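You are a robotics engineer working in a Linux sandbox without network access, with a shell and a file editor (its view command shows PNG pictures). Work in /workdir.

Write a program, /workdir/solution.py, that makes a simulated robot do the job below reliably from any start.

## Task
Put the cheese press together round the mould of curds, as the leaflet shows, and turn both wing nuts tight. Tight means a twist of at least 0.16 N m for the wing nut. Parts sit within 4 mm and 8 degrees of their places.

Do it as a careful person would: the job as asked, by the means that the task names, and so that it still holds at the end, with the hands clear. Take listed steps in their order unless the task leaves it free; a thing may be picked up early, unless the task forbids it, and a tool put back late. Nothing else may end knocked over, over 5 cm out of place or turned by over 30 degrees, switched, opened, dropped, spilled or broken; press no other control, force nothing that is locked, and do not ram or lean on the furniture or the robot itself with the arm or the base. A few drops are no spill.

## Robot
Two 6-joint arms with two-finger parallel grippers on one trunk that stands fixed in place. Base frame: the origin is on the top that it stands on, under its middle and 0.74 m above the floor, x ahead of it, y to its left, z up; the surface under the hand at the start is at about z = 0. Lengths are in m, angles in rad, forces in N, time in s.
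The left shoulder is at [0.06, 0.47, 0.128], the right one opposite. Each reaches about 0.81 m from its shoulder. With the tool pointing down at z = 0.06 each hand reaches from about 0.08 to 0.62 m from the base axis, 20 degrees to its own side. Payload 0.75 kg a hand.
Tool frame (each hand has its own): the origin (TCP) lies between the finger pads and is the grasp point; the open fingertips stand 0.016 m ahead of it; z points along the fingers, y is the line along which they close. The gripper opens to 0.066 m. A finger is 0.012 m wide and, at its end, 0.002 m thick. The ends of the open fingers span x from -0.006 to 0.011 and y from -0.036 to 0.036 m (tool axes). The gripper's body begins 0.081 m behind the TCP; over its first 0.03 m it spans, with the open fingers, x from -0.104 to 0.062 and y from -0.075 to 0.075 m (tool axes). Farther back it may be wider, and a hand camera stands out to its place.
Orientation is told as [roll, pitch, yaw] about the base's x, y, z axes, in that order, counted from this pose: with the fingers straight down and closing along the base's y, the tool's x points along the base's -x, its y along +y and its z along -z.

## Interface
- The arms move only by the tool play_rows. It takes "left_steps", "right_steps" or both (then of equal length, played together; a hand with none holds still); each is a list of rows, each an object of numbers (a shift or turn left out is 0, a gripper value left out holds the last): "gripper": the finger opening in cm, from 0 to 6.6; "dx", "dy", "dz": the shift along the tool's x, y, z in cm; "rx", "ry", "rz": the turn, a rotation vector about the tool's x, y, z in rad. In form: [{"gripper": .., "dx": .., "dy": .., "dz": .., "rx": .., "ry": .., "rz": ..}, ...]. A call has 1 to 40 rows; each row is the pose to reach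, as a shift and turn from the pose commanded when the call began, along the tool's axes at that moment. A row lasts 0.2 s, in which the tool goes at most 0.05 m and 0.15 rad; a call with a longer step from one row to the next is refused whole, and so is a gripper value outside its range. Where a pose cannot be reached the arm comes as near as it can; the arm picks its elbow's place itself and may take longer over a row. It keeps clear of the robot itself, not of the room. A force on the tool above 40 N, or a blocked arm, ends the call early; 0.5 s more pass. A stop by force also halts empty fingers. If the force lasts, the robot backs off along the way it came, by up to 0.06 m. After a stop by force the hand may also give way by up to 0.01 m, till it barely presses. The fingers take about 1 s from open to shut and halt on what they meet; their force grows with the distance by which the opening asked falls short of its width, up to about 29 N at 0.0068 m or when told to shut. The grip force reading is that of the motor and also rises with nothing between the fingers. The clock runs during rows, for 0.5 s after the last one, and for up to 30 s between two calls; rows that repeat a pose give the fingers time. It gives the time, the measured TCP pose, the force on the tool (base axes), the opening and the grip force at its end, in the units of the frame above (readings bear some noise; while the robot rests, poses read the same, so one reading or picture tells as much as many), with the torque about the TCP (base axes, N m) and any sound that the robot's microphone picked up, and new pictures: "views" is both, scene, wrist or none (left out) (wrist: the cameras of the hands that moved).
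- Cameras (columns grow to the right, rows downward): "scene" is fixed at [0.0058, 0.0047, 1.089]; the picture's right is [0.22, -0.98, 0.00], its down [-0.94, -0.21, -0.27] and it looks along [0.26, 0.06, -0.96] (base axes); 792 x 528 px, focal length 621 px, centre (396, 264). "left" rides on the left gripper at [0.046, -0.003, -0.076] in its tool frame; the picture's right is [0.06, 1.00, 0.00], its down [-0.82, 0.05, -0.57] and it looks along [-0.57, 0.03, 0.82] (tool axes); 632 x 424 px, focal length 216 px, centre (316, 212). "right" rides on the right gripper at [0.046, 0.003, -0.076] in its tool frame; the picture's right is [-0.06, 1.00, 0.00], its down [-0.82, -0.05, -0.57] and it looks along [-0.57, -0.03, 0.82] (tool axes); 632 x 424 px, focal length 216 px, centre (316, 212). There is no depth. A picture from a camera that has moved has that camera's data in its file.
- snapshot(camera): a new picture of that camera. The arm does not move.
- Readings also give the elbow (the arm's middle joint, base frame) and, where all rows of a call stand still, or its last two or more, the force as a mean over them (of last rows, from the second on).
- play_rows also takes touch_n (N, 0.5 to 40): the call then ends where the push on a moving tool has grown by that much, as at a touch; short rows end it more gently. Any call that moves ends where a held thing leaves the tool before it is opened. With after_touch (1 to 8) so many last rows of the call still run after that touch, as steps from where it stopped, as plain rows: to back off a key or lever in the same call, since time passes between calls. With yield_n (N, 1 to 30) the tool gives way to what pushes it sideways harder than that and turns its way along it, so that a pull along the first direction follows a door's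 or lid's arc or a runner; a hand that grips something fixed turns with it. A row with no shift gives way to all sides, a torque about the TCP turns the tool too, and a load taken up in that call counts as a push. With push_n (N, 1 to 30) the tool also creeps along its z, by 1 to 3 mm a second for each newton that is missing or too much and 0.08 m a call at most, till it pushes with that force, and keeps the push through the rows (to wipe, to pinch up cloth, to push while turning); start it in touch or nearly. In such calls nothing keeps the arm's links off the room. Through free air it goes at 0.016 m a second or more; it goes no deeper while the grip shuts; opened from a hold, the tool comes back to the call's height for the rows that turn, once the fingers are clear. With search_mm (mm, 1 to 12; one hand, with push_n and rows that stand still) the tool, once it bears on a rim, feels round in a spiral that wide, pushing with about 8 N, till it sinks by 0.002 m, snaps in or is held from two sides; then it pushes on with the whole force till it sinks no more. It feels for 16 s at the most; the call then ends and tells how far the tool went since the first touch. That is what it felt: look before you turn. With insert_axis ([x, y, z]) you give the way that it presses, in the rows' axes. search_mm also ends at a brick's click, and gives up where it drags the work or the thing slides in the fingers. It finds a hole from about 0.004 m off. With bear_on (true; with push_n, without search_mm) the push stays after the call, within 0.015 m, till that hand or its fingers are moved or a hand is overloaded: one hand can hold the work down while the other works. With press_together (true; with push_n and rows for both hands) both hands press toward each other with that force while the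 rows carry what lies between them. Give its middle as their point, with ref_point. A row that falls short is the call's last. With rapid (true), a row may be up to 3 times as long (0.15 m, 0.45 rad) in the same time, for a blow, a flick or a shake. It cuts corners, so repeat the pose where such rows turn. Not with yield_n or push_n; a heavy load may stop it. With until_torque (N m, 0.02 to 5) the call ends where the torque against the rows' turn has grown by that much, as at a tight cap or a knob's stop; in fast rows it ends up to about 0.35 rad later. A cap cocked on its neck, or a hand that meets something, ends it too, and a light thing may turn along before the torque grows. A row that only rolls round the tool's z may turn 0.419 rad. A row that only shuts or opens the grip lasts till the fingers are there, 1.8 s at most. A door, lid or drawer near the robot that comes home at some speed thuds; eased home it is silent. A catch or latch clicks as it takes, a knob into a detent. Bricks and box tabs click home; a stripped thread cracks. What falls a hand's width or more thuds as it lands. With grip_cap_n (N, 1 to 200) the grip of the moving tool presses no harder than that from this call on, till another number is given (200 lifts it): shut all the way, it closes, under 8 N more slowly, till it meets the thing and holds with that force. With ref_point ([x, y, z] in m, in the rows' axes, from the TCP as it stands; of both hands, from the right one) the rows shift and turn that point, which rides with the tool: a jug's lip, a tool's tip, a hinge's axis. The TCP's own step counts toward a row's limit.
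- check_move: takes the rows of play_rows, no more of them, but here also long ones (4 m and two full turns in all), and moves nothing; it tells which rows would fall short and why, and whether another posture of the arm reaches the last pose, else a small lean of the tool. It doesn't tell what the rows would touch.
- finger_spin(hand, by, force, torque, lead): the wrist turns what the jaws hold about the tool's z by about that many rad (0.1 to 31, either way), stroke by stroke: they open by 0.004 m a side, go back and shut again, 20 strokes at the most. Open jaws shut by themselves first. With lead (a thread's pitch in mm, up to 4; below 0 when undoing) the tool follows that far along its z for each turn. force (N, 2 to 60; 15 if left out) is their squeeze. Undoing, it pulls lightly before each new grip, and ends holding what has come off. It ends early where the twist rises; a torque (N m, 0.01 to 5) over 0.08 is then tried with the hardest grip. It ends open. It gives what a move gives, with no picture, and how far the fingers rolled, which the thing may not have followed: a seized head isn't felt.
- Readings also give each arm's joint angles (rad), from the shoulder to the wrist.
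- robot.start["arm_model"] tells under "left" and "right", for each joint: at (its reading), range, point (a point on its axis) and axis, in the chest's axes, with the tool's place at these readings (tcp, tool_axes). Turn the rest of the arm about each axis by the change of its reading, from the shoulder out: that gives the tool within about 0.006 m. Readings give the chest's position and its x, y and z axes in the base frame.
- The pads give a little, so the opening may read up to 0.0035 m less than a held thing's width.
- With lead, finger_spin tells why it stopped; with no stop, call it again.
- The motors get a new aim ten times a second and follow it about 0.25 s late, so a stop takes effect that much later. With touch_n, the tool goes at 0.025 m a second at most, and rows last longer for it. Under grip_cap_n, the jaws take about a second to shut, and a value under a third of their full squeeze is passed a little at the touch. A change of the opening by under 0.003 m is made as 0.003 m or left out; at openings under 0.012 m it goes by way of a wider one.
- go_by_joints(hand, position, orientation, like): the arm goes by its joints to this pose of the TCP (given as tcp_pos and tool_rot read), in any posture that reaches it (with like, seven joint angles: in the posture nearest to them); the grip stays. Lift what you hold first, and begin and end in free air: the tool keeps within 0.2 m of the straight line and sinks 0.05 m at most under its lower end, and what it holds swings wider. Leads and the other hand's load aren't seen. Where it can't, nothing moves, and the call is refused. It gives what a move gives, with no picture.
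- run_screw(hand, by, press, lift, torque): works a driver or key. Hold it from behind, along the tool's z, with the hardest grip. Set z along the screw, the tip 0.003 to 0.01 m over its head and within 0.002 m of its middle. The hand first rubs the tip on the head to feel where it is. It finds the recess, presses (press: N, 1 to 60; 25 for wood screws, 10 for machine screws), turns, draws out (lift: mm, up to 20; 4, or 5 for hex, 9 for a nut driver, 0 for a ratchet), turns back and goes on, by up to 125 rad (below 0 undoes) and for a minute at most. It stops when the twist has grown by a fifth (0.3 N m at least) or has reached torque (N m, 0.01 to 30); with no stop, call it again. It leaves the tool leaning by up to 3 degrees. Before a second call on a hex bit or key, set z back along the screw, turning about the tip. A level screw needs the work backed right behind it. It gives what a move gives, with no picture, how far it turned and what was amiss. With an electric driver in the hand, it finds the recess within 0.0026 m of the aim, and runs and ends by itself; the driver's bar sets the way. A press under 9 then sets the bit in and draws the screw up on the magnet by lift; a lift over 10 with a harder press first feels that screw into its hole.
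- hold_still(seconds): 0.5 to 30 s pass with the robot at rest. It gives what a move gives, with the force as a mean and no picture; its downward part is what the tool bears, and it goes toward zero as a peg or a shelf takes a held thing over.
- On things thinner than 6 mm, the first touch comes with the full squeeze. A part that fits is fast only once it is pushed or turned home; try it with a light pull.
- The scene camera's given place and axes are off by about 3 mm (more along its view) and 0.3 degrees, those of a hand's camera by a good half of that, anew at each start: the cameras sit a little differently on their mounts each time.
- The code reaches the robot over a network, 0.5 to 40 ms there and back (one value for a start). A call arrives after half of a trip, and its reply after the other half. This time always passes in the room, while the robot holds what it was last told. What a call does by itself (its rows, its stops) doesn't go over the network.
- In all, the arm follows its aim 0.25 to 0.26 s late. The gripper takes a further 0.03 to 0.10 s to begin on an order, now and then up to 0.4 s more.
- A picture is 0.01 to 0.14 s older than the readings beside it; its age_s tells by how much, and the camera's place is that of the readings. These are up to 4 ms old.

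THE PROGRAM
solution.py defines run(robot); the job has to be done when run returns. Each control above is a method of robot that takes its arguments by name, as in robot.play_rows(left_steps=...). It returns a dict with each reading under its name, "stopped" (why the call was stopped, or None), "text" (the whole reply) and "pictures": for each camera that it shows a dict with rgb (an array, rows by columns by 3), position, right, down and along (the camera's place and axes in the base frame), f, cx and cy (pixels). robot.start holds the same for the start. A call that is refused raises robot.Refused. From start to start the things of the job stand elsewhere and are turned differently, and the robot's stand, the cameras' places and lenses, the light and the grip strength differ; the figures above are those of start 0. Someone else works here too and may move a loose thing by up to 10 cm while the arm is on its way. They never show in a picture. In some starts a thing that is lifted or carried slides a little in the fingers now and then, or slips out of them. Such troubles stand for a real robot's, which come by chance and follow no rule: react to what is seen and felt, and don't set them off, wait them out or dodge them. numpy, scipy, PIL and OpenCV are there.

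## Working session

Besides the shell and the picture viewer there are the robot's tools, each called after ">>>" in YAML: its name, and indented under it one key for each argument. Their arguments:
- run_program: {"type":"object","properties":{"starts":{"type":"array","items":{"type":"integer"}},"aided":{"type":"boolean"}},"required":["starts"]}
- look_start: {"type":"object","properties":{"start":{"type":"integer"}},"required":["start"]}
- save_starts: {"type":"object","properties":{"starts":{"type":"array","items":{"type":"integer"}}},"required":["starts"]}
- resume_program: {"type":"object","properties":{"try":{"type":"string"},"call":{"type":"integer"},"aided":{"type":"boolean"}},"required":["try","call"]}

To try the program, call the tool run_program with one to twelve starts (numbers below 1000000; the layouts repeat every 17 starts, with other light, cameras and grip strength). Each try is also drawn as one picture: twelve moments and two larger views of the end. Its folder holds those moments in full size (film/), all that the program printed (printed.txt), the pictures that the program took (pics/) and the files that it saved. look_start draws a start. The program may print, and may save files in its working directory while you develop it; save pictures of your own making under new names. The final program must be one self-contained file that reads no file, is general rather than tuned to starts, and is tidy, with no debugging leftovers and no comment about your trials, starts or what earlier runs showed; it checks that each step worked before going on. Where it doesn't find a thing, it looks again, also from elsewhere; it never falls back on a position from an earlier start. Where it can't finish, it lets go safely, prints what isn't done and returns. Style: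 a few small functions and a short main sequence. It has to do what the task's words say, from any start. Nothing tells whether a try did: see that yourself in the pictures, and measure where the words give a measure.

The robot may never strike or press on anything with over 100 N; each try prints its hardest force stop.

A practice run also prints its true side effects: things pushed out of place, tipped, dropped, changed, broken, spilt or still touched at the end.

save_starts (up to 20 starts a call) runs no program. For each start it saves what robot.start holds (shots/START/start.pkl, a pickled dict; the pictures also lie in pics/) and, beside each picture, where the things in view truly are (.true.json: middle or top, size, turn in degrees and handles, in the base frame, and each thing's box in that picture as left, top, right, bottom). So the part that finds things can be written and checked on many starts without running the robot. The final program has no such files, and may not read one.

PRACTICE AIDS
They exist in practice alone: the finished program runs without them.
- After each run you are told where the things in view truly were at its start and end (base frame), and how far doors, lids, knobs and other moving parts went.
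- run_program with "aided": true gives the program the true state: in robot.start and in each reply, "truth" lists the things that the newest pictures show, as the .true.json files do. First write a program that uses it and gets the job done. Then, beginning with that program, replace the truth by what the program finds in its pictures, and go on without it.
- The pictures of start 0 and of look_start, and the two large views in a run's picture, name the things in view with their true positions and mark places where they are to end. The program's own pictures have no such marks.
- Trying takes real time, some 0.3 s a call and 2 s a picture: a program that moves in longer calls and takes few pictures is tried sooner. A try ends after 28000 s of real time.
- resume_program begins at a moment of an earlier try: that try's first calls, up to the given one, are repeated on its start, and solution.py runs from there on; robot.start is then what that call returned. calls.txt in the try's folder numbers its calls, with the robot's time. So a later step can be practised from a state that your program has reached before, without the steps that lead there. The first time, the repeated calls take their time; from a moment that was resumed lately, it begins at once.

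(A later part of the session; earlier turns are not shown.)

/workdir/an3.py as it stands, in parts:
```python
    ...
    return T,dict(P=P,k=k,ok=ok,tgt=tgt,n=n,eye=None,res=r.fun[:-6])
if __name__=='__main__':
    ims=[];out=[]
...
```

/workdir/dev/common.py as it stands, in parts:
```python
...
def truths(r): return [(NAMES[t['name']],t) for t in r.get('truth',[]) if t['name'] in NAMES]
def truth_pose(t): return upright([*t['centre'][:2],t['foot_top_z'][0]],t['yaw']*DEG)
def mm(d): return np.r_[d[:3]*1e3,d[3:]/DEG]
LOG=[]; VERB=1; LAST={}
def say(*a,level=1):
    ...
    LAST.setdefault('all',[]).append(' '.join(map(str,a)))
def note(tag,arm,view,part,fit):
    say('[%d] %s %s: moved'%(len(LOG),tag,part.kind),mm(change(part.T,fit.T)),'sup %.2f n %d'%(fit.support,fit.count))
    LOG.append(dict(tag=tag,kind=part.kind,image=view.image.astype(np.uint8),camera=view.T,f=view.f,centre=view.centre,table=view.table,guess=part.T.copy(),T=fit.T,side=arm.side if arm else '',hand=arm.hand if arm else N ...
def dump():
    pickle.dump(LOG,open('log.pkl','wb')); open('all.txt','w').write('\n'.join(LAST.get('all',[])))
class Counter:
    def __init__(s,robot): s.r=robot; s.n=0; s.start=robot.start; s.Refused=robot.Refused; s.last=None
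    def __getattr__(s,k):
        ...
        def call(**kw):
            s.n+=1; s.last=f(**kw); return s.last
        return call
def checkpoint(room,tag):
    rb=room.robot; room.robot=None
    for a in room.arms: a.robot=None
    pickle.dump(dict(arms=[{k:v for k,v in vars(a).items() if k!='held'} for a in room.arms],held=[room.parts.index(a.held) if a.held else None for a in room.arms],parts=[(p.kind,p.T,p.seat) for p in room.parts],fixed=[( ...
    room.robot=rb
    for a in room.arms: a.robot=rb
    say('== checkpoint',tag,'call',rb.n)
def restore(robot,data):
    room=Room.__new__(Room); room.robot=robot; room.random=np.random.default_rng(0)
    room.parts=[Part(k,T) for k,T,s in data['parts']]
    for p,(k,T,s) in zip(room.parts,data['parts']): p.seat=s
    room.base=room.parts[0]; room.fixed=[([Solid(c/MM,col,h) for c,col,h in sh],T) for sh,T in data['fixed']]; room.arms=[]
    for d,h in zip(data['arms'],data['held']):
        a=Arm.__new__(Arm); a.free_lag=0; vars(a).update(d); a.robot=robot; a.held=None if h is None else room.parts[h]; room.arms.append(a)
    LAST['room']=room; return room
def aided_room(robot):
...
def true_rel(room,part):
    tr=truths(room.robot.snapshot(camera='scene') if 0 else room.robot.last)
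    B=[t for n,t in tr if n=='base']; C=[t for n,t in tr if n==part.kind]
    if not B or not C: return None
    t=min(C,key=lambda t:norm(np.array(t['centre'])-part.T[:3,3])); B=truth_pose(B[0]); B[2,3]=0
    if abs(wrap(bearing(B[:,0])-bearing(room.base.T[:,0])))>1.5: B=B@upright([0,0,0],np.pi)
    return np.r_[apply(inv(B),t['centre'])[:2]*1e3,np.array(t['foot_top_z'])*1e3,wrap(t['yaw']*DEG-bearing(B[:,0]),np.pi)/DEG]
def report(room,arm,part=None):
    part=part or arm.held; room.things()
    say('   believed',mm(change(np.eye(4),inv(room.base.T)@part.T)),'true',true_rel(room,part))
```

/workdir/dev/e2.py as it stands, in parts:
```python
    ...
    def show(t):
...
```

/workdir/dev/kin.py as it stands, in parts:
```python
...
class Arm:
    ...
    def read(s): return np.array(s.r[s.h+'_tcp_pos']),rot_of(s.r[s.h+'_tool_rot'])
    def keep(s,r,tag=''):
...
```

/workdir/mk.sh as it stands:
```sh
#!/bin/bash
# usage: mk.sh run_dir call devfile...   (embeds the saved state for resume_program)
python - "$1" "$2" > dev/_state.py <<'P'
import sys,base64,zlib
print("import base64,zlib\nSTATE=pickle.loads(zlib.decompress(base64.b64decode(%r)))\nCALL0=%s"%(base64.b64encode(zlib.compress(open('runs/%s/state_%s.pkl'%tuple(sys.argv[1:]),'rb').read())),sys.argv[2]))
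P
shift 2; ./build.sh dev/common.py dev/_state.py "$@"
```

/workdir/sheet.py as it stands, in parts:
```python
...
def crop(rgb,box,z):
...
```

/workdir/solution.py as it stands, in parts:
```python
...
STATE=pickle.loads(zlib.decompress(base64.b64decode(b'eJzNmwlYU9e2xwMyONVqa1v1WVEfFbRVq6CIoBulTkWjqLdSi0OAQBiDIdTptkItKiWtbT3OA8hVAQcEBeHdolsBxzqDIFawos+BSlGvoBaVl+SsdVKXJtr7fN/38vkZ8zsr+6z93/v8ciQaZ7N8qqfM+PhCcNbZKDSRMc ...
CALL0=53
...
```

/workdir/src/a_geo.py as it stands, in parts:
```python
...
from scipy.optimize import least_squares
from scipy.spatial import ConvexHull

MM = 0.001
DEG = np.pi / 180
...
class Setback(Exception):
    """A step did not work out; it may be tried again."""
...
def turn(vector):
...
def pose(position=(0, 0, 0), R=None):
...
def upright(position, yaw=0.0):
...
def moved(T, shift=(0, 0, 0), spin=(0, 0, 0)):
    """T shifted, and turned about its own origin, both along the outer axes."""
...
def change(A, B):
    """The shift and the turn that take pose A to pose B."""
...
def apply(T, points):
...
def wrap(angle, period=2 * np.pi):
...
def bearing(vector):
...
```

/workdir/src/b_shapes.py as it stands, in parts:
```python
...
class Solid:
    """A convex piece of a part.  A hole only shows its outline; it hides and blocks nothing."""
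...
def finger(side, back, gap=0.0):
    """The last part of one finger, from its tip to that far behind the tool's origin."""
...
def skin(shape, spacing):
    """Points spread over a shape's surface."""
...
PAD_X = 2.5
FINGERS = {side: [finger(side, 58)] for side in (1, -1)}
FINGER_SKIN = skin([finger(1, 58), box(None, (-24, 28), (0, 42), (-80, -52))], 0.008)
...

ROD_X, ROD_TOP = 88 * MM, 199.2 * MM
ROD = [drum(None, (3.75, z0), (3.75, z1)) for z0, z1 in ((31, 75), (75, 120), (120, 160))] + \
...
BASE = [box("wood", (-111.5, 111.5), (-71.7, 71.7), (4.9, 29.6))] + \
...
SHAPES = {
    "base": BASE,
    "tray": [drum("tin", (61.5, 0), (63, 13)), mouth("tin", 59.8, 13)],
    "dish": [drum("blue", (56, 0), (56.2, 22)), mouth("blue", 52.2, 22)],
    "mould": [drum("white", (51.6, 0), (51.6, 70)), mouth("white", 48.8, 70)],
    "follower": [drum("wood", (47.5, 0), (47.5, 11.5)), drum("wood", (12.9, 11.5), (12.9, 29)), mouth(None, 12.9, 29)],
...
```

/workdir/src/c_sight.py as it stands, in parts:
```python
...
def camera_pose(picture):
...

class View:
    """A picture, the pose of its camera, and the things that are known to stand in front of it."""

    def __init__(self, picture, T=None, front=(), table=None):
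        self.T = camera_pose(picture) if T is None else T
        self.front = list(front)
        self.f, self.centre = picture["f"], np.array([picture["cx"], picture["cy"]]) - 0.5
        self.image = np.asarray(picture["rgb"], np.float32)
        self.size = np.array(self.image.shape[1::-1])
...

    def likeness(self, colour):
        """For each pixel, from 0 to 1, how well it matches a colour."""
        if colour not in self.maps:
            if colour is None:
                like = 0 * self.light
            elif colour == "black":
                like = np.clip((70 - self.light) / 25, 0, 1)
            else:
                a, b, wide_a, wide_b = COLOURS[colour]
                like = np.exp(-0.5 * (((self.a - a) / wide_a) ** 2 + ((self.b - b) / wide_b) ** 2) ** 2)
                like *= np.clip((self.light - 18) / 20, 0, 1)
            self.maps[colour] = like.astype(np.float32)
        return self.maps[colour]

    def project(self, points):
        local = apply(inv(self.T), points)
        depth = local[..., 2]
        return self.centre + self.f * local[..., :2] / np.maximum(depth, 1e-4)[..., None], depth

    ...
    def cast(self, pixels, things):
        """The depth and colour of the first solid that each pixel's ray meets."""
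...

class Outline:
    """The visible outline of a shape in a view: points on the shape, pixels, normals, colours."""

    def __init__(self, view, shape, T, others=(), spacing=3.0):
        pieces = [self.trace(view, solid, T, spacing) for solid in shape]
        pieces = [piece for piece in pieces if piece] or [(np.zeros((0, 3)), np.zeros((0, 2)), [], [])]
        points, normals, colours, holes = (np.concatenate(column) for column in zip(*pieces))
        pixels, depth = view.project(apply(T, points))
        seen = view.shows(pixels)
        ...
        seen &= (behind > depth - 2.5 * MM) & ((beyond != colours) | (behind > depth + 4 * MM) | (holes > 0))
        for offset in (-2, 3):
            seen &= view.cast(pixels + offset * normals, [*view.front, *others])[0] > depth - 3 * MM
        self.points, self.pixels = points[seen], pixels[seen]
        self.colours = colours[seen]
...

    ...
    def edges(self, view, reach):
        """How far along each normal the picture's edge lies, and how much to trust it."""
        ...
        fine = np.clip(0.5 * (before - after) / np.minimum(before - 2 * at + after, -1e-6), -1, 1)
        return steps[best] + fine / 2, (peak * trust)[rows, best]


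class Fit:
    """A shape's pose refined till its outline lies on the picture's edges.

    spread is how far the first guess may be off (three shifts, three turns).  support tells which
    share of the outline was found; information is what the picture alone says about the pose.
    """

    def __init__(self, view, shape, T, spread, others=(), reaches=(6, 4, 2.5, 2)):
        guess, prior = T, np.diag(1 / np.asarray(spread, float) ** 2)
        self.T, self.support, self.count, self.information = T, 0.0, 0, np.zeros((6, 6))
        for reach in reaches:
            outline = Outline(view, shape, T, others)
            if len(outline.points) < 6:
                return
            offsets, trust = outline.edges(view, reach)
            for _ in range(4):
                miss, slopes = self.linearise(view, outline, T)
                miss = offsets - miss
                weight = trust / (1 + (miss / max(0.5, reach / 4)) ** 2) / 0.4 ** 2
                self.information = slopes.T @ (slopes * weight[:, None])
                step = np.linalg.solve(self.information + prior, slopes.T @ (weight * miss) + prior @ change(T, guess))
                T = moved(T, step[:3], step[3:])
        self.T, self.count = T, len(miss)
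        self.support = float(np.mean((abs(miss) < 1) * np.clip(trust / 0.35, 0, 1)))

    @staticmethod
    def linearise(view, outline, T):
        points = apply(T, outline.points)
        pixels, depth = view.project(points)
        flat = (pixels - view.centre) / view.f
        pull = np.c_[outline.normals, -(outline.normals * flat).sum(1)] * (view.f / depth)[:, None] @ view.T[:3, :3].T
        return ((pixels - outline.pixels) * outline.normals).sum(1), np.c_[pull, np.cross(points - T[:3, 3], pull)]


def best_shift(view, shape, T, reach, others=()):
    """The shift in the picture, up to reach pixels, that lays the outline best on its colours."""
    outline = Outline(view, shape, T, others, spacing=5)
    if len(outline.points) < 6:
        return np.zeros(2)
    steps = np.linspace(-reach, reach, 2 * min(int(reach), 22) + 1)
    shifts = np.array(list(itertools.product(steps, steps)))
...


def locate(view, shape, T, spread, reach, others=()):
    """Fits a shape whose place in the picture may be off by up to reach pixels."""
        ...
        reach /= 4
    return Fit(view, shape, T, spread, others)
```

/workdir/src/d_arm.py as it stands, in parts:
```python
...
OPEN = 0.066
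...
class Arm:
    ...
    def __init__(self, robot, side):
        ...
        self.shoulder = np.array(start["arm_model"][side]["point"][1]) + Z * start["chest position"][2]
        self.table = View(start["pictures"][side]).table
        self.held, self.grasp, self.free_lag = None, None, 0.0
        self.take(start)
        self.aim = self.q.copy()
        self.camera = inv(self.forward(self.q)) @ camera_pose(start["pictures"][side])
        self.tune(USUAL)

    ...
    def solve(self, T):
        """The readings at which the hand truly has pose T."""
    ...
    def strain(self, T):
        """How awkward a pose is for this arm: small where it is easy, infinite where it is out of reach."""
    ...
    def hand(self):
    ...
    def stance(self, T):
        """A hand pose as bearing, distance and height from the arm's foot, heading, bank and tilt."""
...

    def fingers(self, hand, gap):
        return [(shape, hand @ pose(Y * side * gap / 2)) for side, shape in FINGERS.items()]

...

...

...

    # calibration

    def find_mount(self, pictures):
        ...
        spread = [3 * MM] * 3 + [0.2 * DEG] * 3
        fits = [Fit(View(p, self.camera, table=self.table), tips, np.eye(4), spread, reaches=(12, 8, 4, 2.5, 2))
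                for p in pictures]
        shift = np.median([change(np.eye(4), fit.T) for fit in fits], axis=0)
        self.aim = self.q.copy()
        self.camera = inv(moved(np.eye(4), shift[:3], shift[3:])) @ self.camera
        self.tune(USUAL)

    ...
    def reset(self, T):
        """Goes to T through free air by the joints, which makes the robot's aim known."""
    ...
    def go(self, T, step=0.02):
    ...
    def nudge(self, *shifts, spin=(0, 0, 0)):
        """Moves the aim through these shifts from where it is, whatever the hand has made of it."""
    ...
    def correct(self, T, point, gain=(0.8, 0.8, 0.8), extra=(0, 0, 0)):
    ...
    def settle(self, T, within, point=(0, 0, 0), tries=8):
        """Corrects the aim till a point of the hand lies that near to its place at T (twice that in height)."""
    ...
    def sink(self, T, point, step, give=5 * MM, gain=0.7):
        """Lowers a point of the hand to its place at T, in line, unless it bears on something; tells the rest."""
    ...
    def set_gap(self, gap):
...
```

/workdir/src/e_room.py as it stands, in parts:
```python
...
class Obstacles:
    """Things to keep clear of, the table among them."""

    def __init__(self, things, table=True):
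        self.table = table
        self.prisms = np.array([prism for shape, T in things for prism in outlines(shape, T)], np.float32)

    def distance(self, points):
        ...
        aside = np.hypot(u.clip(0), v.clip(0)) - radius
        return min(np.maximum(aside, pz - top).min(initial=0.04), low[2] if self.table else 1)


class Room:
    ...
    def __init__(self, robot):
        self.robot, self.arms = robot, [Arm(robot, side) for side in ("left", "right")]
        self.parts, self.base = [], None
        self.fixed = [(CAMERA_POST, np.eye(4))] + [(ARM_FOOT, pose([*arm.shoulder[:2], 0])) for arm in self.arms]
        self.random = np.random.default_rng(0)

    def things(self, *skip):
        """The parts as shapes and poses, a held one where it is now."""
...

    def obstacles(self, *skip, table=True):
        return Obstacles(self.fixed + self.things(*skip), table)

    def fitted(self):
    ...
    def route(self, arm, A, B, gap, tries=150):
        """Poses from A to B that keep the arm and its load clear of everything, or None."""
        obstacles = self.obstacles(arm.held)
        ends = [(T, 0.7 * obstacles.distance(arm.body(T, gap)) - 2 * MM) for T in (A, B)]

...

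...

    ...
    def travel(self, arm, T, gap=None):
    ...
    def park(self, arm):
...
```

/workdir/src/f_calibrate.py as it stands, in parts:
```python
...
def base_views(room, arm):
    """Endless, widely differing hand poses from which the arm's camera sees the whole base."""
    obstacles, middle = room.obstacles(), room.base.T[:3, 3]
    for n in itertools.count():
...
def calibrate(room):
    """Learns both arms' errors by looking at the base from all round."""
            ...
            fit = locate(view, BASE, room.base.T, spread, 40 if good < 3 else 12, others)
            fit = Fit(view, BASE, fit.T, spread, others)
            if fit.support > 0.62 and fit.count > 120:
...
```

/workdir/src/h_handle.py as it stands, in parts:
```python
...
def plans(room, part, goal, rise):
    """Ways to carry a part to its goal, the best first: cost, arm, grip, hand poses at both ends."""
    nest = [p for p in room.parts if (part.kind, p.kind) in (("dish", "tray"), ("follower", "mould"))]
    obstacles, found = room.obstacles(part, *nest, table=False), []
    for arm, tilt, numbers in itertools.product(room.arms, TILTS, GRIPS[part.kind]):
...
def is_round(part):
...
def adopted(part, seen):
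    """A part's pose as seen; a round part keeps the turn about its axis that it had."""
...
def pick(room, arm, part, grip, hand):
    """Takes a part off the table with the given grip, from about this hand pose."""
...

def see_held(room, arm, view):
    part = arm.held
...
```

```bash
cd /workdir && python - <<'E'
s=open('src/b_shapes.py').read()
a=s.index("FINGERS = {"); b=s.index("ROD_X, ROD_TOP")
s=s[:a]+'''FINGERS = {side: [finger(side, 58), box("black", (-24, 28), (0, side * 42), (-80, -52))] for side in (1, -1)}
HAND_SHAPE = [box("black", (-38, 36), (-77, 77), (-105, -75)), box("black", (-38, 30), (-46, 46), (-225, -105)),
              box("black", (-108, -38), (-26, 26), (-138, -93)), box("black", (30, 62), (-13, 13), (-102, -72))]
FINGER_SKIN, HAND_SKIN = skin(FINGERS[1], 0.008), skin(HAND_SHAPE, 0.013)

'''+s[b:]
open('src/b_shapes.py','w').write(s)

s=open('src/c_sight.py').read()
a=s.index("class View:"); b=s.index("class Outline:")
body=s[a:b]
proj=body[body.index("    def project(self"):]
like=body[body.index("    def likeness(self"):body.index("    def project(self")]
s=s[:a]+'''class Camera:
    """The lens of a picture at pose T, and the things in front of it, posed relative to it."""

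    def __init__(self, picture, T, front=()):
        self.T, self.front = T, [(shape, inv(T) @ P) for shape, P in front]
        self.f, self.centre = picture["f"], np.array([picture["cx"], picture["cy"]]) - 0.5
        self.size = np.array(np.shape(picture["rgb"])[1::-1])

'''+proj+'''class View(Camera):
    """A picture with its colours taken relative to the table's."""

    def __init__(self, picture, T=None, front=(), table=None):
        super().__init__(picture, camera_pose(picture) if T is None else T, front)
        self.image = np.asarray(picture["rgb"], np.float32)
        smooth = cv2.GaussianBlur(self.image, (0, 0), 0.7)
        red, green, blue = cv2.split(np.log(smooth + 8))
        a, b, self.light = red - green, blue - green, smooth.max(2)
        if table is None:
            greenish = (a < -0.12) & (abs(b + 0.2) < 0.25) & (abs(self.light - 150) < 85)
            table = np.median(a[greenish]), np.median(b[greenish])
        self.table, self.a, self.b = table, a - table[0], b - table[1]
        self.maps = {}

'''+like.rstrip()+"\n\n\n"+s[b:]
s=s.replace("""        for offset in (-2, 3):
            seen &= view.cast(pixels + offset * normals, [*view.front, *others])[0] > depth - 3 * MM
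""","""        others = [(hider, view.T @ P) for hider, P in view.front] + list(others)
        for offset in (-2, 3):
            seen &= view.cast(pixels + offset * normals, others)[0] > depth - 3 * MM
""")
s=s.replace("""        return steps[best] + fine / 2, (peak * trust)[rows, best]
""","""        return steps[best] + fine / 2, (peak * trust)[rows, best]

    def linearise(self, view, T):
        \"\"\"How far the outline has shifted along its normals, and how that changes with the shape's and the camera's pose.\"\"\"
        points = apply(T, self.points)
        pixels, depth = view.project(points)
        flat = (pixels - view.centre) / view.f
        pull = np.c_[self.normals, -(self.normals * flat).sum(1)] * (view.f / depth)[:, None] @ view.T[:3, :3].T
        slopes = np.c_[pull, np.cross(points - T[:3, 3], pull), -pull, np.cross(pull, points - view.T[:3, 3])]
        return ((pixels - self.pixels) * self.normals).sum(1), slopes
""")
a=s.index("class Fit:"); b=s.index("def best_shift")
s=s[:a]+'''class Fit:
    """A shape at a pose that may be off by spread (three shifts, three turns).

    Once refined, count is how many points of its outline were in view, support the share of them
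    that lay on edges, and information what the pictures alone say about the pose.
    """

    def __init__(self, shape, T, spread):
        self.shape, self.T, self.spread = shape, T, spread
        self.count, self.support, self.information = 0, 0.0, np.zeros((6, 6))


def refine(views, fits, others=(), reaches=(6, 4, 2.5, 2), shake=(1e-6,) * 6):
    """Moves the fits, and the cameras within shake, till all outlines lie on the pictures' edges."""
    items = [*fits, *views]
    guesses = [item.T for item in items]
    prior = np.diag(1 / np.concatenate([fit.spread for fit in fits] + [shake] * len(views)) ** 2)
    slot = dict(zip(items, np.arange(len(prior)).reshape(-1, 6)))
    for reach in reaches:
        outlines = [(fit, view, Outline(view, fit.shape, fit.T, [*others, *((f.shape, f.T) for f in fits if f is not fit)]))
                    for fit in fits for view in views]
        outlines = [(fit, view, line, *line.edges(view, reach)) for fit, view, line in outlines if len(line.points) > 3]
        for _ in range(4):
            information, pull, hits = 0 * prior, np.zeros(len(prior)), {fit: [] for fit in fits}
            for fit, view, line, offsets, trust in outlines:
                shift, slopes = line.linearise(view, fit.T)
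                miss, both = offsets - shift, np.r_[slot[fit], slot[view]]
                weight = trust / (1 + (miss / max(0.5, reach / 4)) ** 2) / 0.4 ** 2
                information[np.ix_(both, both)] += slopes.T @ (slopes * weight[:, None])
                pull[both] += slopes.T @ (weight * miss)
                hits[fit] += list((abs(miss) < 1) * np.clip(trust / 0.35, 0, 1))
            pull += prior @ np.concatenate([change(item.T, guess) for item, guess in zip(items, guesses)])
            for item, step in zip(items, np.linalg.solve(information + prior, pull).reshape(-1, 6)):
                item.T = moved(item.T, step[:3], step[3:])
    for fit in fits:
        fit.count, fit.support = len(hits[fit]), sum(hits[fit]) / max(len(hits[fit]), 6)
        fit.information = information[np.ix_(slot[fit], slot[fit])]
    return fits[0]


'''+s[b:]
s=s.replace("    return Fit(view, shape, T, spread, others)\n","    return refine([view], [Fit(shape, T, spread)], others)\n")
open('src/c_sight.py','w').write(s)

s=open('src/d_arm.py').read()
s=s.replace("""        self.table = View(start["pictures"][side]).table
""","""        self.lens = start["pictures"][side]
        self.table = View(self.lens).table
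""")
s=s.replace('camera_pose(start["pictures"][side])','camera_pose(self.lens)')
a=s.index("    def fingers(self"); b=s.index("    # calibration")
s=s[:a]+'''    def fingers(self, hand):
        return [(shape, hand @ pose(Y * side * self.gap / 2)) for side, shape in FINGERS.items()]

    def picture(self):
        return self.robot.snapshot(camera=self.side)["pictures"][self.side]

    def hiders(self, hand):
        """What of the robot stands in the camera's way: these fingers and the other hand."""
        return [*self.fingers(hand), *self.other.fingers(self.other.hand), (HAND_SHAPE, self.other.hand)]

    def look(self):
        return View(self.picture(), self.hand @ self.mount, self.hiders(self.hand), self.table)

'''+s[b:]
s=s.replace("""        fits = [Fit(View(p, self.camera, table=self.table), tips, np.eye(4), spread, reaches=(12, 8, 4, 2.5, 2))
                for p in pictures]
""","""        fits = [refine([View(p, self.camera, table=self.table)], [Fit(tips, np.eye(4), spread)], reaches=(12, 8, 4, 2.5, 2))
                for p in pictures]
""")
s=s.replace("self.held, self.grasp, self.free_lag = None, None, 0.0","self.other, self.held, self.grasp, self.free_lag = None, None, None, 0.0")
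s=s.replace("""        self.aim = self.q.copy()
        self.camera = inv(moved(np.eye(4)""","""        self.camera = inv(moved(np.eye(4)""")
open('src/d_arm.py','w').write(s)

s=open('src/a_geo.py').read()
s=s.replace("import ConvexHull","import ConvexHull, KDTree")
open('src/a_geo.py','w').write(s)

s=open('src/e_room.py').read()
s=s.replace('''    """Things to keep clear of, the table among them."""

    def __init__(self, things, table=True):
        self.table = table
''','''    """Things to keep clear of, among them the table and an arm that stands still."""

    def __init__(self, things, table=True, arm=None):
        self.table, self.arm = table, arm and KDTree(arm.body(arm.hand, arm.gap))
''')
s=s.replace("""        return min(np.maximum(aside, pz - top).min(initial=0.04), low[2] if self.table else 1)
""","""        to_arm = self.arm.query(points[::4], distance_upper_bound=0.08)[0].min() - 0.035 if self.arm else 1
        return min(np.maximum(aside, pz - top).min(initial=0.04), to_arm, low[2] if self.table else 1)
""")
s=s.replace("""        self.parts, self.base = [], None
""","""        self.arms[1].other, self.arms[0].other = self.arms
        self.parts, self.base = [], None
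""")
s=s.replace("""    def obstacles(self, *skip, table=True):
        return Obstacles(self.fixed + self.things(*skip), table)
""","""    def obstacles(self, arm):
        return Obstacles(self.fixed + self.things(arm.held), arm=arm.other)
""")
s=s.replace("obstacles = self.obstacles(arm.held)","obstacles = self.obstacles(arm)")
open('src/e_room.py','w').write(s)

s=open('src/f_calibrate.py').read()
s=s.replace("room.obstacles(), room.base","room.obstacles(arm), room.base")
s=s.replace("fit = Fit(view, BASE, fit.T, spread, others)","fit = locate(view, BASE, fit.T, spread, 0, others)")
open('src/f_calibrate.py','w').write(s)

s=open('src/h_handle.py').read()
s=s.replace("room.obstacles(part, *nest, table=False), []","Obstacles(room.fixed + room.things(part, *nest), table=False), []")
a=s.index("def see_held")
s=s[:a]+'''def lookout(room, arm, point, avoid=None):
    """Moves an arm to where its camera shows well that point of the press, from another side than avoid."""
    obstacles, part, options = room.obstacles(arm), arm.other.held, []
    for _ in range(3000):
        side, rise, dip, roll, distance = room.random.uniform([-np.pi, 0.15, 0.2, -0.4, 0.19], [np.pi, 0.95, 0.62, 0.4, 0.32])
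        R = turn(Z * side) @ turn(Y * (np.pi / 2 + rise)) @ turn(Z * (roll - np.pi / 2))
        camera = pose(point - distance * R[:, 2], R @ turn(-X * dip))
        T = camera @ inv(arm.mount)
        apart = 1 if avoid is None else abs(np.sin(side - bearing(point - avoid)))
        if apart > 0.6 and arm.strain(T) < 2.2 and obstacles.distance(arm.body(T, OPEN)) >= 0.03:
            camera = Camera(arm.lens, camera, arm.hiders(T))
            counts = [len(Outline(camera, p.shape, p.T, room.things(p)).points) for p in (part or room.fitted()[-1], room.base)]
            options.append((counts[0] * np.sqrt(counts[1] * apart), T))
            if len(options) == 24:
                break
    for _, T in sorted(options, key=lambda option: -option[0])[:6]:
        poses = room.route(arm, arm.hand, T, OPEN, 40)
        if poses:
            arm.follow(poses, OPEN)
            return True
    return False


SHAKE = np.repeat([3 * MM, 0.6 * DEG], 3)
SEATED = np.array([1 * MM, 1 * MM, 0.5 * MM, 0.3 * DEG, 0.3 * DEG, 0.3 * DEG])
CARRIED = np.array([4 * MM, 4 * MM, 2.5 * MM, 2 * DEG, 2 * DEG, 2 * DEG])


def measure(room, arm, part, views):
    """Finds in views of the press where a part is on or over it; the last view is the arm's own."""
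    base = room.base
    for view in views[:-1]:
        fit = locate(view, BASE, base.T, CARRIED, 12, room.things(base))
        if fit.support > 0.5 and fit.count > 60:
            view.T = base.T @ inv(fit.T) @ view.T
    parts = [p for p in room.fitted() if p is not part] + [part]
    fits = [Fit(p.shape, p.T, CARRIED if p is part else SEATED * (1e-3 if p is base else 1)) for p in parts]
    refine(views, fits, room.things(*parts), shake=SHAKE)
    note_all(room, views, parts, fits)
    if fits[0].support < 0.45 or fits[-1].support < 0.35:
        raise Setback("the %s does not show where it should be" % (base if fits[0].support < 0.45 else part).kind)
    to_arm = arm.hand @ arm.mount @ inv(views[-1].T)
    for p, fit in zip(parts, fits):
        p.T = to_arm @ adopted(p, fit.T)
    for p in room.fitted():
        p.seat = inv(base.T) @ p.T
    if arm.held:
        arm.grasp = inv(arm.hand) @ part.T
    return inv(base.T) @ part.T


def watch(room, arm, part, sides=1):
    """Measures a part with the arm's own camera and with the other's, from one or two sides."""
    views = [arm.other.look()]
    if sides > 1 and lookout(room, arm.other, apply(part.T, part.skin.mean(0)), views[0].T[:3, 3]):
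        views.append(arm.other.look())
    return measure(room, arm, part, views + [arm.look()])


def lined_up(room, arm, planned, place, height):
    """The hand pose near the planned one that holds the part over its place on the base, at that height."""
    T = inv(room.base.T) @ planned @ arm.grasp
    yaw = bearing(T[:, 0]) - (0 if is_round(arm.held) else wrap(bearing(T[:, 0]), np.pi))
    return room.base.T @ upright([*place, height], yaw) @ inv(arm.grasp)


def enter(arm, T):
    """Lowers the held part to hand pose T; where it bears on a rim, it feels round for the opening."""
    point = arm.grasp[:3, 3]
    left = arm.sink(T, point, 1.5 * MM)
    for radius, angle in itertools.product((1.2 * MM, 2.4 * MM), np.arange(7) * 60 * DEG):
        if left < 1.5 * MM:
            break
        aside = moved(T, radius * turn(Z * angle)[:, 0])
        for _ in range(3):
            arm.correct(aside, point, (1, 1, 0), Z * np.clip(arm.lag - arm.free_lag - 5 * MM, -1.5 * MM, 1.5 * MM))
            shift = arm.miss(aside, point)[0]
            left = -shift[2]
            say("   feel %.1f %.0f" % (radius * 1e3, angle / DEG), shift * 1e3, arm.force, level=2)
            if left < 1.5 * MM or norm(shift[:2]) < 0.5 * MM:
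                break
    return left < 1.5 * MM


def insert(room, arm, planned, guide, offset, seat, entry):
    """Lowers the held part onto its seat; entry is the height at which it begins to be guided."""
    part = arm.held

    def at(height, place=None):
        return lined_up(room, arm, planned, apply(guide.seat, offset)[:2] if place is None else place, height)

    room.travel(arm, at(entry + 0.035))
    lookout(room, arm.other, apply(part.T, part.skin.mean(0)) - 0.025 * Z)
    watch(room, arm, part)
    report(room, arm)
    for attempt in range(3):
        arm.go(at(entry + 0.018))
        arm.sink(at(entry + 0.005), arm.grasp[:3, 3], 3 * MM)
        watch(room, arm, part, sides=2)
        report(room, arm)
        arm.settle(at(entry + 0.003), 0.4 * MM, arm.grasp[:3, 3])
        say("settled", arm.miss(at(entry + 0.003), arm.grasp[:3, 3])[0] * 1e3)
        if enter(arm, at(entry - 0.004)):
            break
        watch(room, arm, part)
        report(room, arm)
        arm.go(at(entry + 0.025))
    else:
        raise Setback("the %s does not go in" % part.kind)
    inside = apply(inv(room.base.T) @ arm.hand, arm.grasp[:3, 3])
    say("entered", inside * 1e3)
    arm.sink(at(seat - 0.008, inside[:2]), arm.grasp[:3, 3], 4 * MM, gain=0.3)
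    rest = watch(room, arm, part)
    report(room, arm)
    part.seat = rest
    arm.nudge(Z * 0.004)
    arm.held = None
    arm.set_gap(min(OPEN, arm.gap + 0.014))
    arm.go(moved(arm.hand, Z * 0.04), 0.01)
    watch(room, arm, part)
    report(room, arm, part)

'''
open('src/h_handle.py','w').write(s)

s=open('dev/common.py').read()
s=s.replace("if k!='held'}","if k not in('held','other','lens')}")
s=s.replace("room.arms.append(a)\n","room.arms.append(a); a.lens=LENS[a.side]\n    room.arms[1].other,room.arms[0].other=room.arms\n")
s=s.replace("def restore(robot,data):\n","def restore(robot,data):\n    LENS=data.get('lens') or {k:dict(f=216.,cx=316,cy=212,rgb=np.zeros((424,632,1),np.uint8)) for k in('left','right')}\n")
s=s.replace("pickle.dump(dict(arms=","pickle.dump(dict(lens={a.side:dict(a.lens,rgb=np.zeros((424,632,1),np.uint8)) for a in room.arms},arms=")
a=s.index("def note(");b=s.index("def dump")
s=s[:a]+'''def keep(view): return dict(image=cv2.imencode('.png',view.image.astype(np.uint8))[1],camera=view.T,f=view.f,centre=view.centre,table=view.table,front=[([(q.corners,q.colour,q.hole) for q in sh],T) for sh,T in view.front])
def note(tag,arm,view,part,fit):
    say('[%d] %s %s: moved'%(len(LOG),tag,part.kind),mm(change(part.T,fit.T)),'sup %.2f n %d'%(fit.support,fit.count))
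    LOG.append(dict(tag=tag,views=[keep(view)],fits=[(part.kind,part.T.copy(),fit.T)],others=[(p.kind,p.T.copy()) for p in LAST['room'].parts if p is not part]))
def note_all(room,views,parts,fits):
    say('[%d] %d views'%(len(LOG),len(views)),' '.join('%s %.2f/%d'%(p.kind[:3],f.support,f.count) for p,f in zip(parts,fits)),'moved',mm(change(parts[-1].T,fits[-1].T)))
    LOG.append(dict(tag='measure',views=[keep(v) for v in views],fits=[(p.kind,p.T.copy(),f.T) for p,f in zip(parts,fits)],others=[(p.kind,p.T.copy()) for p in room.parts if p not in parts]))
'''+s[b:]
s=s.replace("    tr=truths(room.robot.snapshot(camera='scene') if 0 else room.robot.last)\n","    tr=sum((truths(r) for r in room.robot.shots[::-1][:2]),[])\n")
s=s.replace("s.last=None","s.last=None; s.shots=[]").replace("s.last=f(**kw); return s.last","s.last=f(**kw)\n            if k=='snapshot': s.shots=s.shots[-1:]+[s.last]\n            return s.last")
s=s.replace("say('   believed',mm(change(np.eye(4),inv(room.base.T)@part.T)),'true',true_rel(room,part))","R=inv(room.base.T)@part.T; say('   believed',np.r_[R[:3,3]*1e3,R[:2,2]/DEG,wrap(bearing(R[:,0]),np.pi)/DEG].round(1),'true',np.round(true_rel(room,part),1) if true_rel(room,part) is not None else None)")
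open('dev/common.py','w').write(s)
E
cat > show.py <<'E'
from dbg import *
import sys
def view_of(e):
    v=View(dict(f=e['f'],cx=e['centre'][0]+.5,cy=e['centre'][1]+.5,rgb=cv2.imdecode(e['image'],1)),e['camera'],table=e['table'])
    v.front=[([Solid(c/MM,col,h) for c,col,h in sh],T) for sh,T in e['front']]
    return v
def load(run): return pickle.load(open(glob.glob(f'runs/{run}*/log.pkl')[0],'rb'))
def draw(v,things,others,z=1,box=None):
    box=box or (0,0,*v.size); im=np.array(crop(v.image.astype(np.uint8),box,z))
    for i,(s,T) in enumerate(things):
        col=(255,0,255) if i==len(things)-1 else [(255,255,0),(0,255,255),(255,128,0)][i%3]
        for u in Outline(v,s,T,others+things[:i]+things[i+1:]).pixels:
            x,y=np.round((u+.5-box[:2])*z-.5).astype(int); cv2.circle(im,(int(x),int(y)),1 if z>1.5 else 0,col,-1)
    return im
def grid(ims,cols,name='v/s.png'):
    h=max(i.shape[0] for i in ims); w=max(i.shape[1] for i in ims)
    ims=[cv2.copyMakeBorder(i,0,h-i.shape[0],0,w-i.shape[1],cv2.BORDER_CONSTANT) for i in ims]
    while len(ims)%cols: ims.append(0*ims[0])
    cv2.imwrite(name,np.vstack([np.hstack(ims[i:i+cols]) for i in range(0,len(ims),cols)])[...,::-1])
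if __name__=='__main__':
    # show.py run cols 12 13z80 ...   (zN: crop of N px half-size round the last fit)
    L=load(sys.argv[1]); ims=[]
    for a in sys.argv[3:]:
        i,_,half=a.partition('z'); i,_,only=i.partition('.'); e=L[int(i)]
        for j,ve in enumerate(e['views']):
            if only and str(j) not in only: continue
            v=view_of(ve); things=[(SHAPES[k],T) for k,G,T in e['fits']]; oth=[(SHAPES[k],T) for k,T in e['others']]
            if half:
                h=int(half); c=v.project(apply(things[-1][1],np.vstack([s.corners for s in things[-1][0]]).mean(0)))[0].clip(h,v.size-h).astype(int)
                im=draw(v,things,oth,210/h,(c[0]-h,c[1]-h,c[0]+h,c[1]+h))
            else: im=draw(v,things,oth)
            cv2.putText(im,'%s.%d %s'%(i,j,e['fits'][-1][0]),(4,16),0,.55,(255,255,0),2); ims.append(im)
    grid(ims,int(sys.argv[2]))
E
cat > dev/e7.py <<'E'
STEPS=[('tray','base',30,38),('dish','base',33,43),('mould','dish',38,55),('follower','mould',86,108),('block','follower',98,116),('bar','base',132,199.2),('gauge','bar',140,152),('spring','base',152,199.2),('spring','base',152,199.2),('collar','base',182,199.2),('collar','base',182,199.2)]
def run(robot):
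    robot=Counter(robot)
    try:
        if 'STATE' in globals(): robot.n=CALL0; room=restore(robot,STATE)
        else: room=aided_room(robot); calibrate(room); checkpoint(room,'calibrated')
        for n,(kind,guide,z,entry) in enumerate(STEPS):
            if n<len(room.fitted())-1: continue
            x=0 if kind not in('spring','collar') else ROD_X*(1 if n%2 else -1)
            guide=[p for p in room.parts if p.kind==guide][0]
            seat=pose([x,0,z*MM]); t=time.process_time()
            for attempt in range(2):
                P=sorted([(*p,part) for part in room.parts if part.kind==kind and part.seat is None for p in plans(room,part,room.base.T@seat,(entry-z)*MM+.03)],key=lambda p:p[0])
                cost,arm,grip,start,end,part=P[0]
                say('##',kind,arm.side,'cost %.2f'%cost,'pick',np.degrees(arm.stance(start)[3:]).round(),'put',np.degrees(arm.stance(end)[3:]).round(),'cpu %.1f'%(time.process_time()-t))
                room.park(arm.other)
                try:
                    pick(room,arm,part,grip,start); insert(room,arm,end,guide,X*x,z*MM,entry*MM); checkpoint(room,kind); break
                except Setback as e:
                    say('SETBACK',e)
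                    if 'left the tool' not in str(e) and 'fingers' not in str(e): return
                    arm.held=None; arm.set_gap(.05); arm.reset(moved(arm.hand,Z*.03))
                    T=[truth_pose(t) for k,t in truths(robot.snapshot(camera='scene'))+truths(robot.snapshot(camera=arm.side)) if k==kind]
                    part.T=min(T,key=lambda T:norm(T[:3,3]-part.T[:3,3])); say('now at',part.T[:3,3])
    finally: dump()
E
./mk.sh 010_start14 53 dev/e7.py && python - <<'E'
from solution import *
import json
print(json.load(open('shots/14/pics/000_left.json')))
room=restore(None,STATE); arm=room.arms[0]; part=room.parts[1]
cost,arm,grip,start,end=plans(room,part,room.base.T@pose([0,0,.03]),.04)[0]
arm.held,arm.grasp=part,inv(start)@part.T; arm.q=arm.solve(moved(end,Z*.04)); arm.gap=.003; room.things()
o=arm.other
def follow(poses,gap): o.q=o.solve(poses[-1]); print(len(poses),(o.hand@o.mount)[:3,3],(o.hand@o.mount)[:3,:3])
o.follow=follow; t=time.time()
print(lookout(room,o,part.T[:3,3]),time.time()-t); print(lookout(room,o,part.T[:3,3],(o.hand@o.mount)[:3,3]),time.time()-t)
E
```

```text
{'position': [0.2796, 0.2615, 0.3444], 'right': [-0.0575, 0.9983, 0.0145], 'down': [0.8261, 0.0394, 0.5621], 'along': [0.5606, 0.0443, -0.8269], 'f': 216.4, 'cx': 316.0, 'cy': 212.0, 'age_s': 0.026}
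32 [ 0.34 -0.04  0.24] [[ 0.32  0.94 -0.1 ]
 [ 0.92 -0.28  0.25]
 [ 0.21 -0.17 -0.96]]
True 0.600170373916626
31 [ 0.19 -0.14  0.22] [[ 1.   -0.04  0.06]
 [-0.06 -0.94  0.32]
 [ 0.04 -0.33 -0.94]]
True 1.3570220470428467
```

>>> resume_program:
  try: "010_start14"
  call: 53
  aided: true

```text
start 14: the program ran to its end; ended at 413 s after 236 calls; force stops 0; side effects: none; picture: runs/014_start14/film.png
truly, at the start (base frame, m): cheese press base middle [0.205, 0.041, 0.1], turned -97.0 degrees; drip tray middle [0.373, 0.204, 0.007], turned -91.0 degrees; draining dish middle [0.202, 0.266, 0.011], turned -88.0 degrees; curd mould middle [0.146, -0.204, 0.035], turned -7.0 degrees; wooden follower middle [0.308, -0.406, 0.015], turned -114.0 degrees; pusher block middle [0.315, -0.169, 0.017], turned -9.0 degrees; pressure bar middle [0.339, -0.002, 0.01], turned -83.0 degrees; pressure gauge middle [0.305, 0.375, 0.036], turned -90.0 degrees; press spring middle [0.061, 0.053, 0.015], turned 67.0 degrees; brass collar middle [-0.001, 0.223, 0.004], turned 152.0 degrees; press spring middle [0.058, -0.172, 0.015], turned -69.0 degrees; brass collar middle [0.006, -0.127, 0.004], turned -168.0 degrees; wing nut middle [0.096, 0.22, 0.008], turned 95.0 degrees; wing nut middle [0.196, -0.367, 0.008], turned -16.0 degrees; leaflet middle [0.593, -0.007, 0.133], turned -90.0 degrees; dairy towel middle [0.58, -0.37, 0.008], turned -82.0 degrees
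truly, at the end (base frame, m): cheese press base middle [0.205, 0.041, 0.1], turned -97.0 degrees; drip tray middle [0.205, 0.041, 0.037], turned -170.0 degrees; draining dish middle [0.203, 0.042, 0.044], turned -110.0 degrees; curd mould middle [0.203, 0.041, 0.073], turned 6.0 degrees; wooden follower middle [0.203, 0.041, 0.101], turned -68.0 degrees; pusher block middle [0.256, -0.164, 0.017], turned -2.0 degrees; pressure bar middle [0.339, -0.002, 0.01], turned -83.0 degrees; pressure gauge middle [0.305, 0.375, 0.036], turned -90.0 degrees; press spring middle [0.061, 0.053, 0.015], turned 67.0 degrees; brass collar middle [-0.001, 0.223, 0.004], turned 152.0 degrees; press spring middle [0.058, -0.172, 0.015], turned -69.0 degrees; brass collar middle [0.006, -0.127, 0.004], turned -168.0 degrees; wing nut middle [0.096, 0.22, 0.008], turned 95.0 degrees; wing nut middle [0.196, -0.367, 0.008], turned -16.0 degrees; leaflet middle [0.602, -0.003, 0.133], turned -88.0 degrees; dairy towel middle [0.58, -0.37, 0.008], turned -82.0 degrees
 call 169
## mould right cost 2.37 pick [-14.   0.  12.] put [ 3. -2. 13.] cpu 0.9
[10] pick mould: moved [ 2.83 -0.83  1.76  0.1  -0.23  1.05] sup 0.72 n 263
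at grasp [-0.17  0.23 -0.08 -0.24 -0.11  0.28]
gap 0.003 0.003
lifted, gap 0.0034 force [  0.5   0.3 -10.5]
[11] 2 views bas 0.85/97 tra 1.00/85 dis 0.72/9 mou 0.71/226 moved [-2.73 -0.11 -0.87  0.62  1.31  0.36]
   believed [  3.6  -4.9  84.   -0.8   0.7 -74.4] true [  3.8  -6.6  81.  152.  -77. ]
[12] 3 views bas 0.60/469 tra 0.80/205 dis 0.75/75 mou 0.78/483 moved [-0.11  0.42 -1.26 -0.5   0.45 -1.24]
   believed [  0.   -3.5  58.5  -0.9   0.3 -74.6] true [  0.6  -5.   56.  129.  -77. ]
settled [ 0.17  0.13 -0.57]
entered [ 0.31 -3.13 50.17]
[13] 2 views bas 0.46/410 tra 0.77/205 dis 0.86/106 mou 0.80/381 moved [-0.13 -2.03  0.14 -2.23  0.54 -1.73]
   believed [ -2.7  -2.1  40.2  -1.4   0.1 -74.4] true [ -1.6  -3.2  38.  111.  -77. ]
[14] 2 views bas 0.48/412 tra 0.78/211 dis 0.82/71 mou 0.71/436 moved [-0.91  0.16 -0.93 -0.08  1.23 -1.46]
   believed [ -2.7  -3.1  39.4  -1.6   1.3 -74.4] true [ -1.6  -3.2  38.  108.  -77. ]
== checkpoint mould call 229
## follower right cost 2.69 pick [-8.  0. 12.] put [-21.  -0.  14.] cpu 0.3
[15] pick follower: moved [ 5.9   1.54  1.81 -0.04 -0.21  0.06] sup 0.79 n 228
at grasp [ 1.8   0.16  2.54  0.12 -0.42 -0.24]
gap 0.0243 0.026000000000000002
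lifted, gap 0.0243 force [-0.1  1.5 -6.5]
[16] 2 views bas 0.83/41 tra 0.99/92 dis 0.83/31 mou 0.95/37 fol 0.77/183 moved [-0.82 -0.4   0.52  1.37 -0.69 -0.23]
   believed [ -0.7  -5.9 142.8   1.4  -1.2  30.4] true [  3.1  -8.7 139.  175.   30. ]
[17] 3 views bas 0.63/376 tra 0.73/180 dis 0.67/68 mou 0.82/119 fol 0.69/310 moved [ 0.07 -2.37 -0.94  0.52 -2.64  0.15]
   believed [ -0.1  -3.5 111.    0.8  -2.8  30. ] true [  0.7  -6.  109.  141.   30. ]
settled [-0.16 -0.23  0.25]
entered [ -0.77  -1.79 100.8 ]
[18] 2 views bas 0.57/325 tra 0.85/146 dis 0.78/67 mou 0.65/338 fol 0.57/92 moved [ 2.57 -1.62 -0.61 -0.32  2.3   0.19]
   believed [-1.3  0.9 85.9  0.2  2.1 30.1] true [ -1.6  -3.2  86.  117.   29. ]
[19] 2 views bas 0.55/378 tra 0.82/133 dis 0.68/64 mou 0.66/424 fol 0.65/119 moved [ 1.08 -2.87 -0.41  0.28  0.91  0.64]
   believed [ 1.4  2.2 85.4  0.4  3.  30.1] true [  0.2  -2.   86.  116.   29. ]
== checkpoint follower call 286
## block right cost 2.61 pick [ 1.  0. 12.] put [-23.  -3.  13.] cpu 0.5
[20] pick block: moved [-0.75  0.48  0.43  0.    0.01  0.14] sup 0.05 n 105
SETBACK the block is not where it was
```

```bash
cd /workdir && head -32 runs/014_start14/printed.txt | cut -c1-150 | grep -v "gap\|at grasp"; python show.py 014 3 12 17
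```

```text
## tray left cost 1.93 pick [18.  4.  0.] put [-34.   4.   0.] cpu 0.9
[0] pick tray: moved [ 0.7   2.84  0.91 -0.09 -0.06 -0.14] sup 0.84 n 216
[1] 2 views bas 0.46/236 tra 0.54/354 moved [ 4.52 -2.   -0.52 -0.58 -0.42 -0.32]
   believed [ -1.3   3.6  66.5   0.4  -1.  -75.2] true [ -4.   -0.5  64.   79.  -74. ]
[2] 3 views bas 0.61/566 tra 0.55/551 moved [-3.73  1.33 -0.31 -0.47  0.54 -1.33]
   believed [ -1.5  -2.9  42.7  -0.4   0.4 -74.8] true [ -2.6  -3.3  40.   57.  -74. ]
settled [ 0.9  -1.8   3.12]
entered [-0.31  0.9  32.85]
[3] 2 views bas 0.66/393 tra 0.57/366 moved [ 0.17 -0.24  1.21 -0.55 -0.9   0.23]
   believed [  2.3   1.3  31.1  -1.2  -1.2 -74.8] true [  1.    0.1  30.   43.  -73. ]
[4] 2 views bas 0.67/428 tra 0.66/486 moved [-0.02  1.36 -1.52  0.92  0.03  1.84]
   believed [  0.9   1.2  29.6  -0.3  -1.1 -74.8] true [ -0.1   1.   30.   43.  -73. ]
== checkpoint tray call 108
## dish left cost 2.16 pick [-21.   0.   0.] put [-35.  -0.  -0.] cpu 0.8
[5] pick dish: moved [-0.19  1.44  0.97 -0.15 -0.32  1.02] sup 0.95 n 254
[6] 2 views bas 0.78/42 tra 0.59/76 dis 0.42/202 moved [ 3.54  1.33 -1.74  2.28 -5.84 -2.63]
   believed [ -6.1   1.7  74.6   3.3  -6.3 -14.9] true [ -6.9  -0.9  74.   99.  -12. ]
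[7] 3 views bas 0.54/380 tra 0.53/200 dis 0.45/411 moved [ 2.63  1.93  0.98 -1.17  3.57 -1.75]
   believed [ -0.3   3.2  48.6  -1.9   3.2 -14.7] true [  0.   0.  38.  80. -12.]
settled [ 0.68 -1.14  1.08]
entered [ 0.35  0.61 39.65]
[8] 2 views bas 0.47/400 tra 0.74/194 dis 0.64/367 moved [ 1.33 -1.89  3.1  -3.14  4.22 -0.59]
   believed [  2.    2.3  42.7  -4.    3.8 -14.9] true [  1.5  -3.8  33.   67.  -12. ]
[9] 2 views bas 0.50/456 tra 0.76/264 dis 0.73/384 moved [-3.22  4.52 -9.1   2.72 -4.49 -1.11]
   believed [ -1.7  -2.1  33.7  -0.7  -0.2 -14.9] true [ -0.6  -3.1  33.   55.  -13. ]
== checkpoint dish call 169
```

View /workdir/v/s.png

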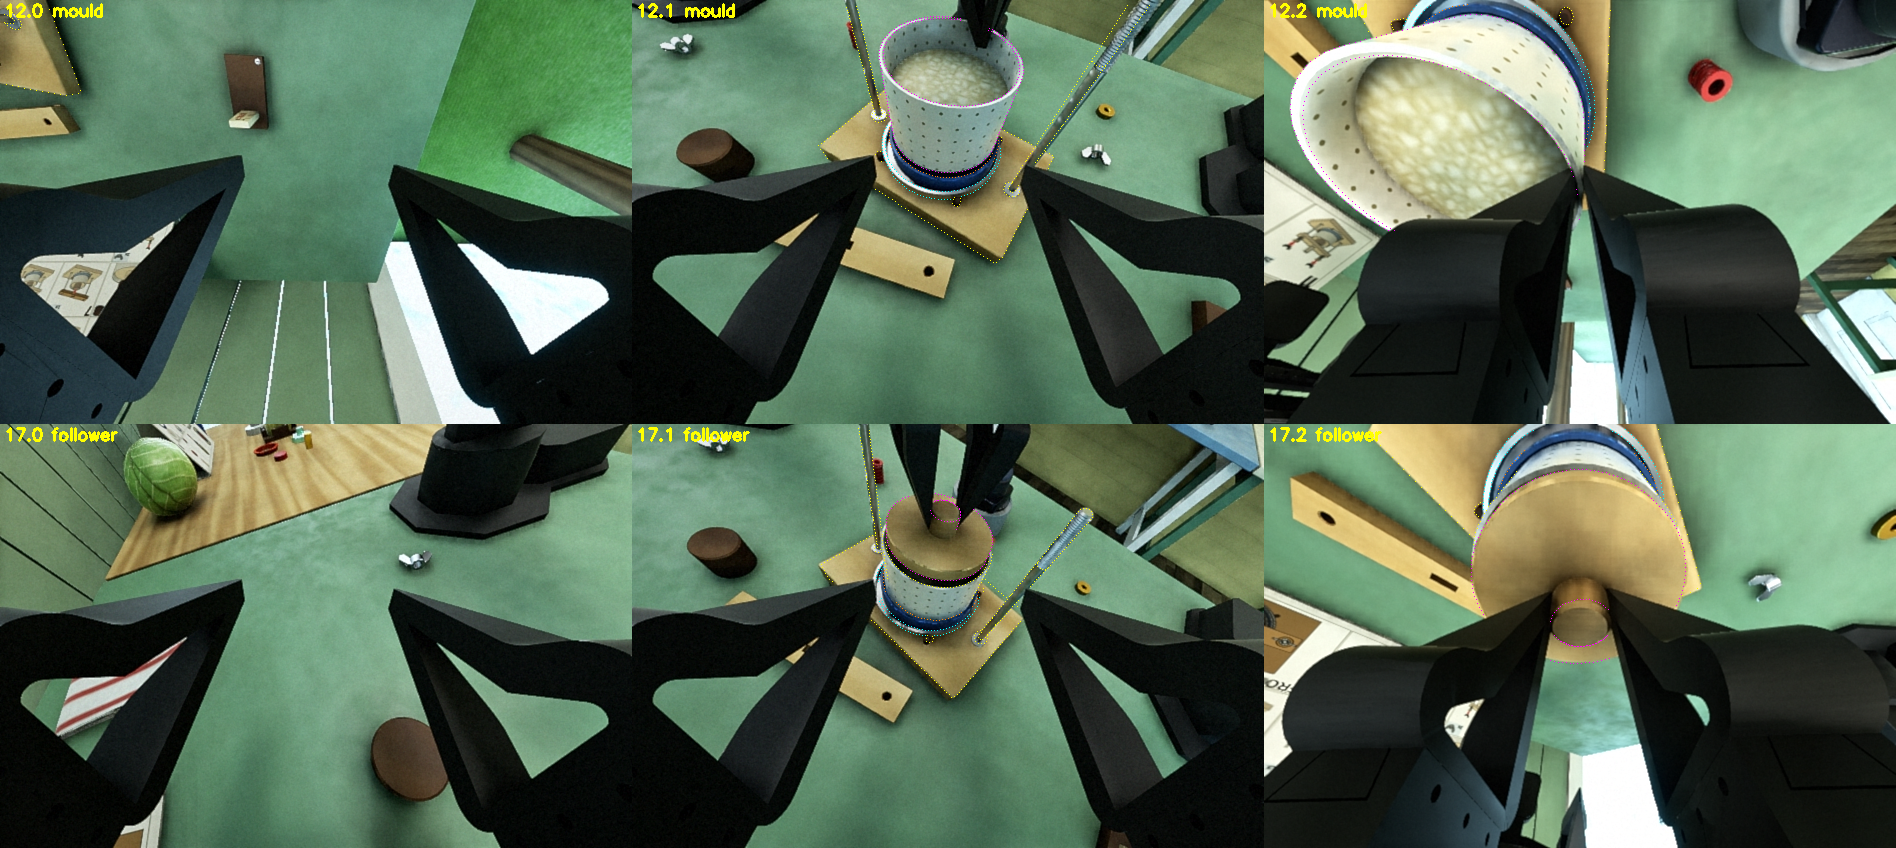

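```bash
cd /workdir && cat > an30.py <<'E'
from show import *
L=load('014'); ims=[]
for i in (12,17):
    e=L[i]; v=view_of(e['views'][1]); things=[(SHAPES[k],T) for k,G,T in e['fits']]; oth=[(SHAPES[k],T) for k,T in e['others']]
    ims.append(draw(v,things,oth,2.7,(170,0,520,280)))
    f=locate(v,BASE,things[0][1],[.01]*3+[.05]*3,0,oth+things[1:]); print(mm if 0 else '',change(things[0][1],f.T)*[1e3,1e3,1e3,57,57,57],f.support,f.count)
grid(ims,2)
E
python an30.py
```

```text
 [ 0.14 -0.05  0.14 -0.04 -0.13  0.05] 0.5214947 368
 [-0.92  0.15  1.24  0.06  0.57 -0.43] 0.64829737 327
```

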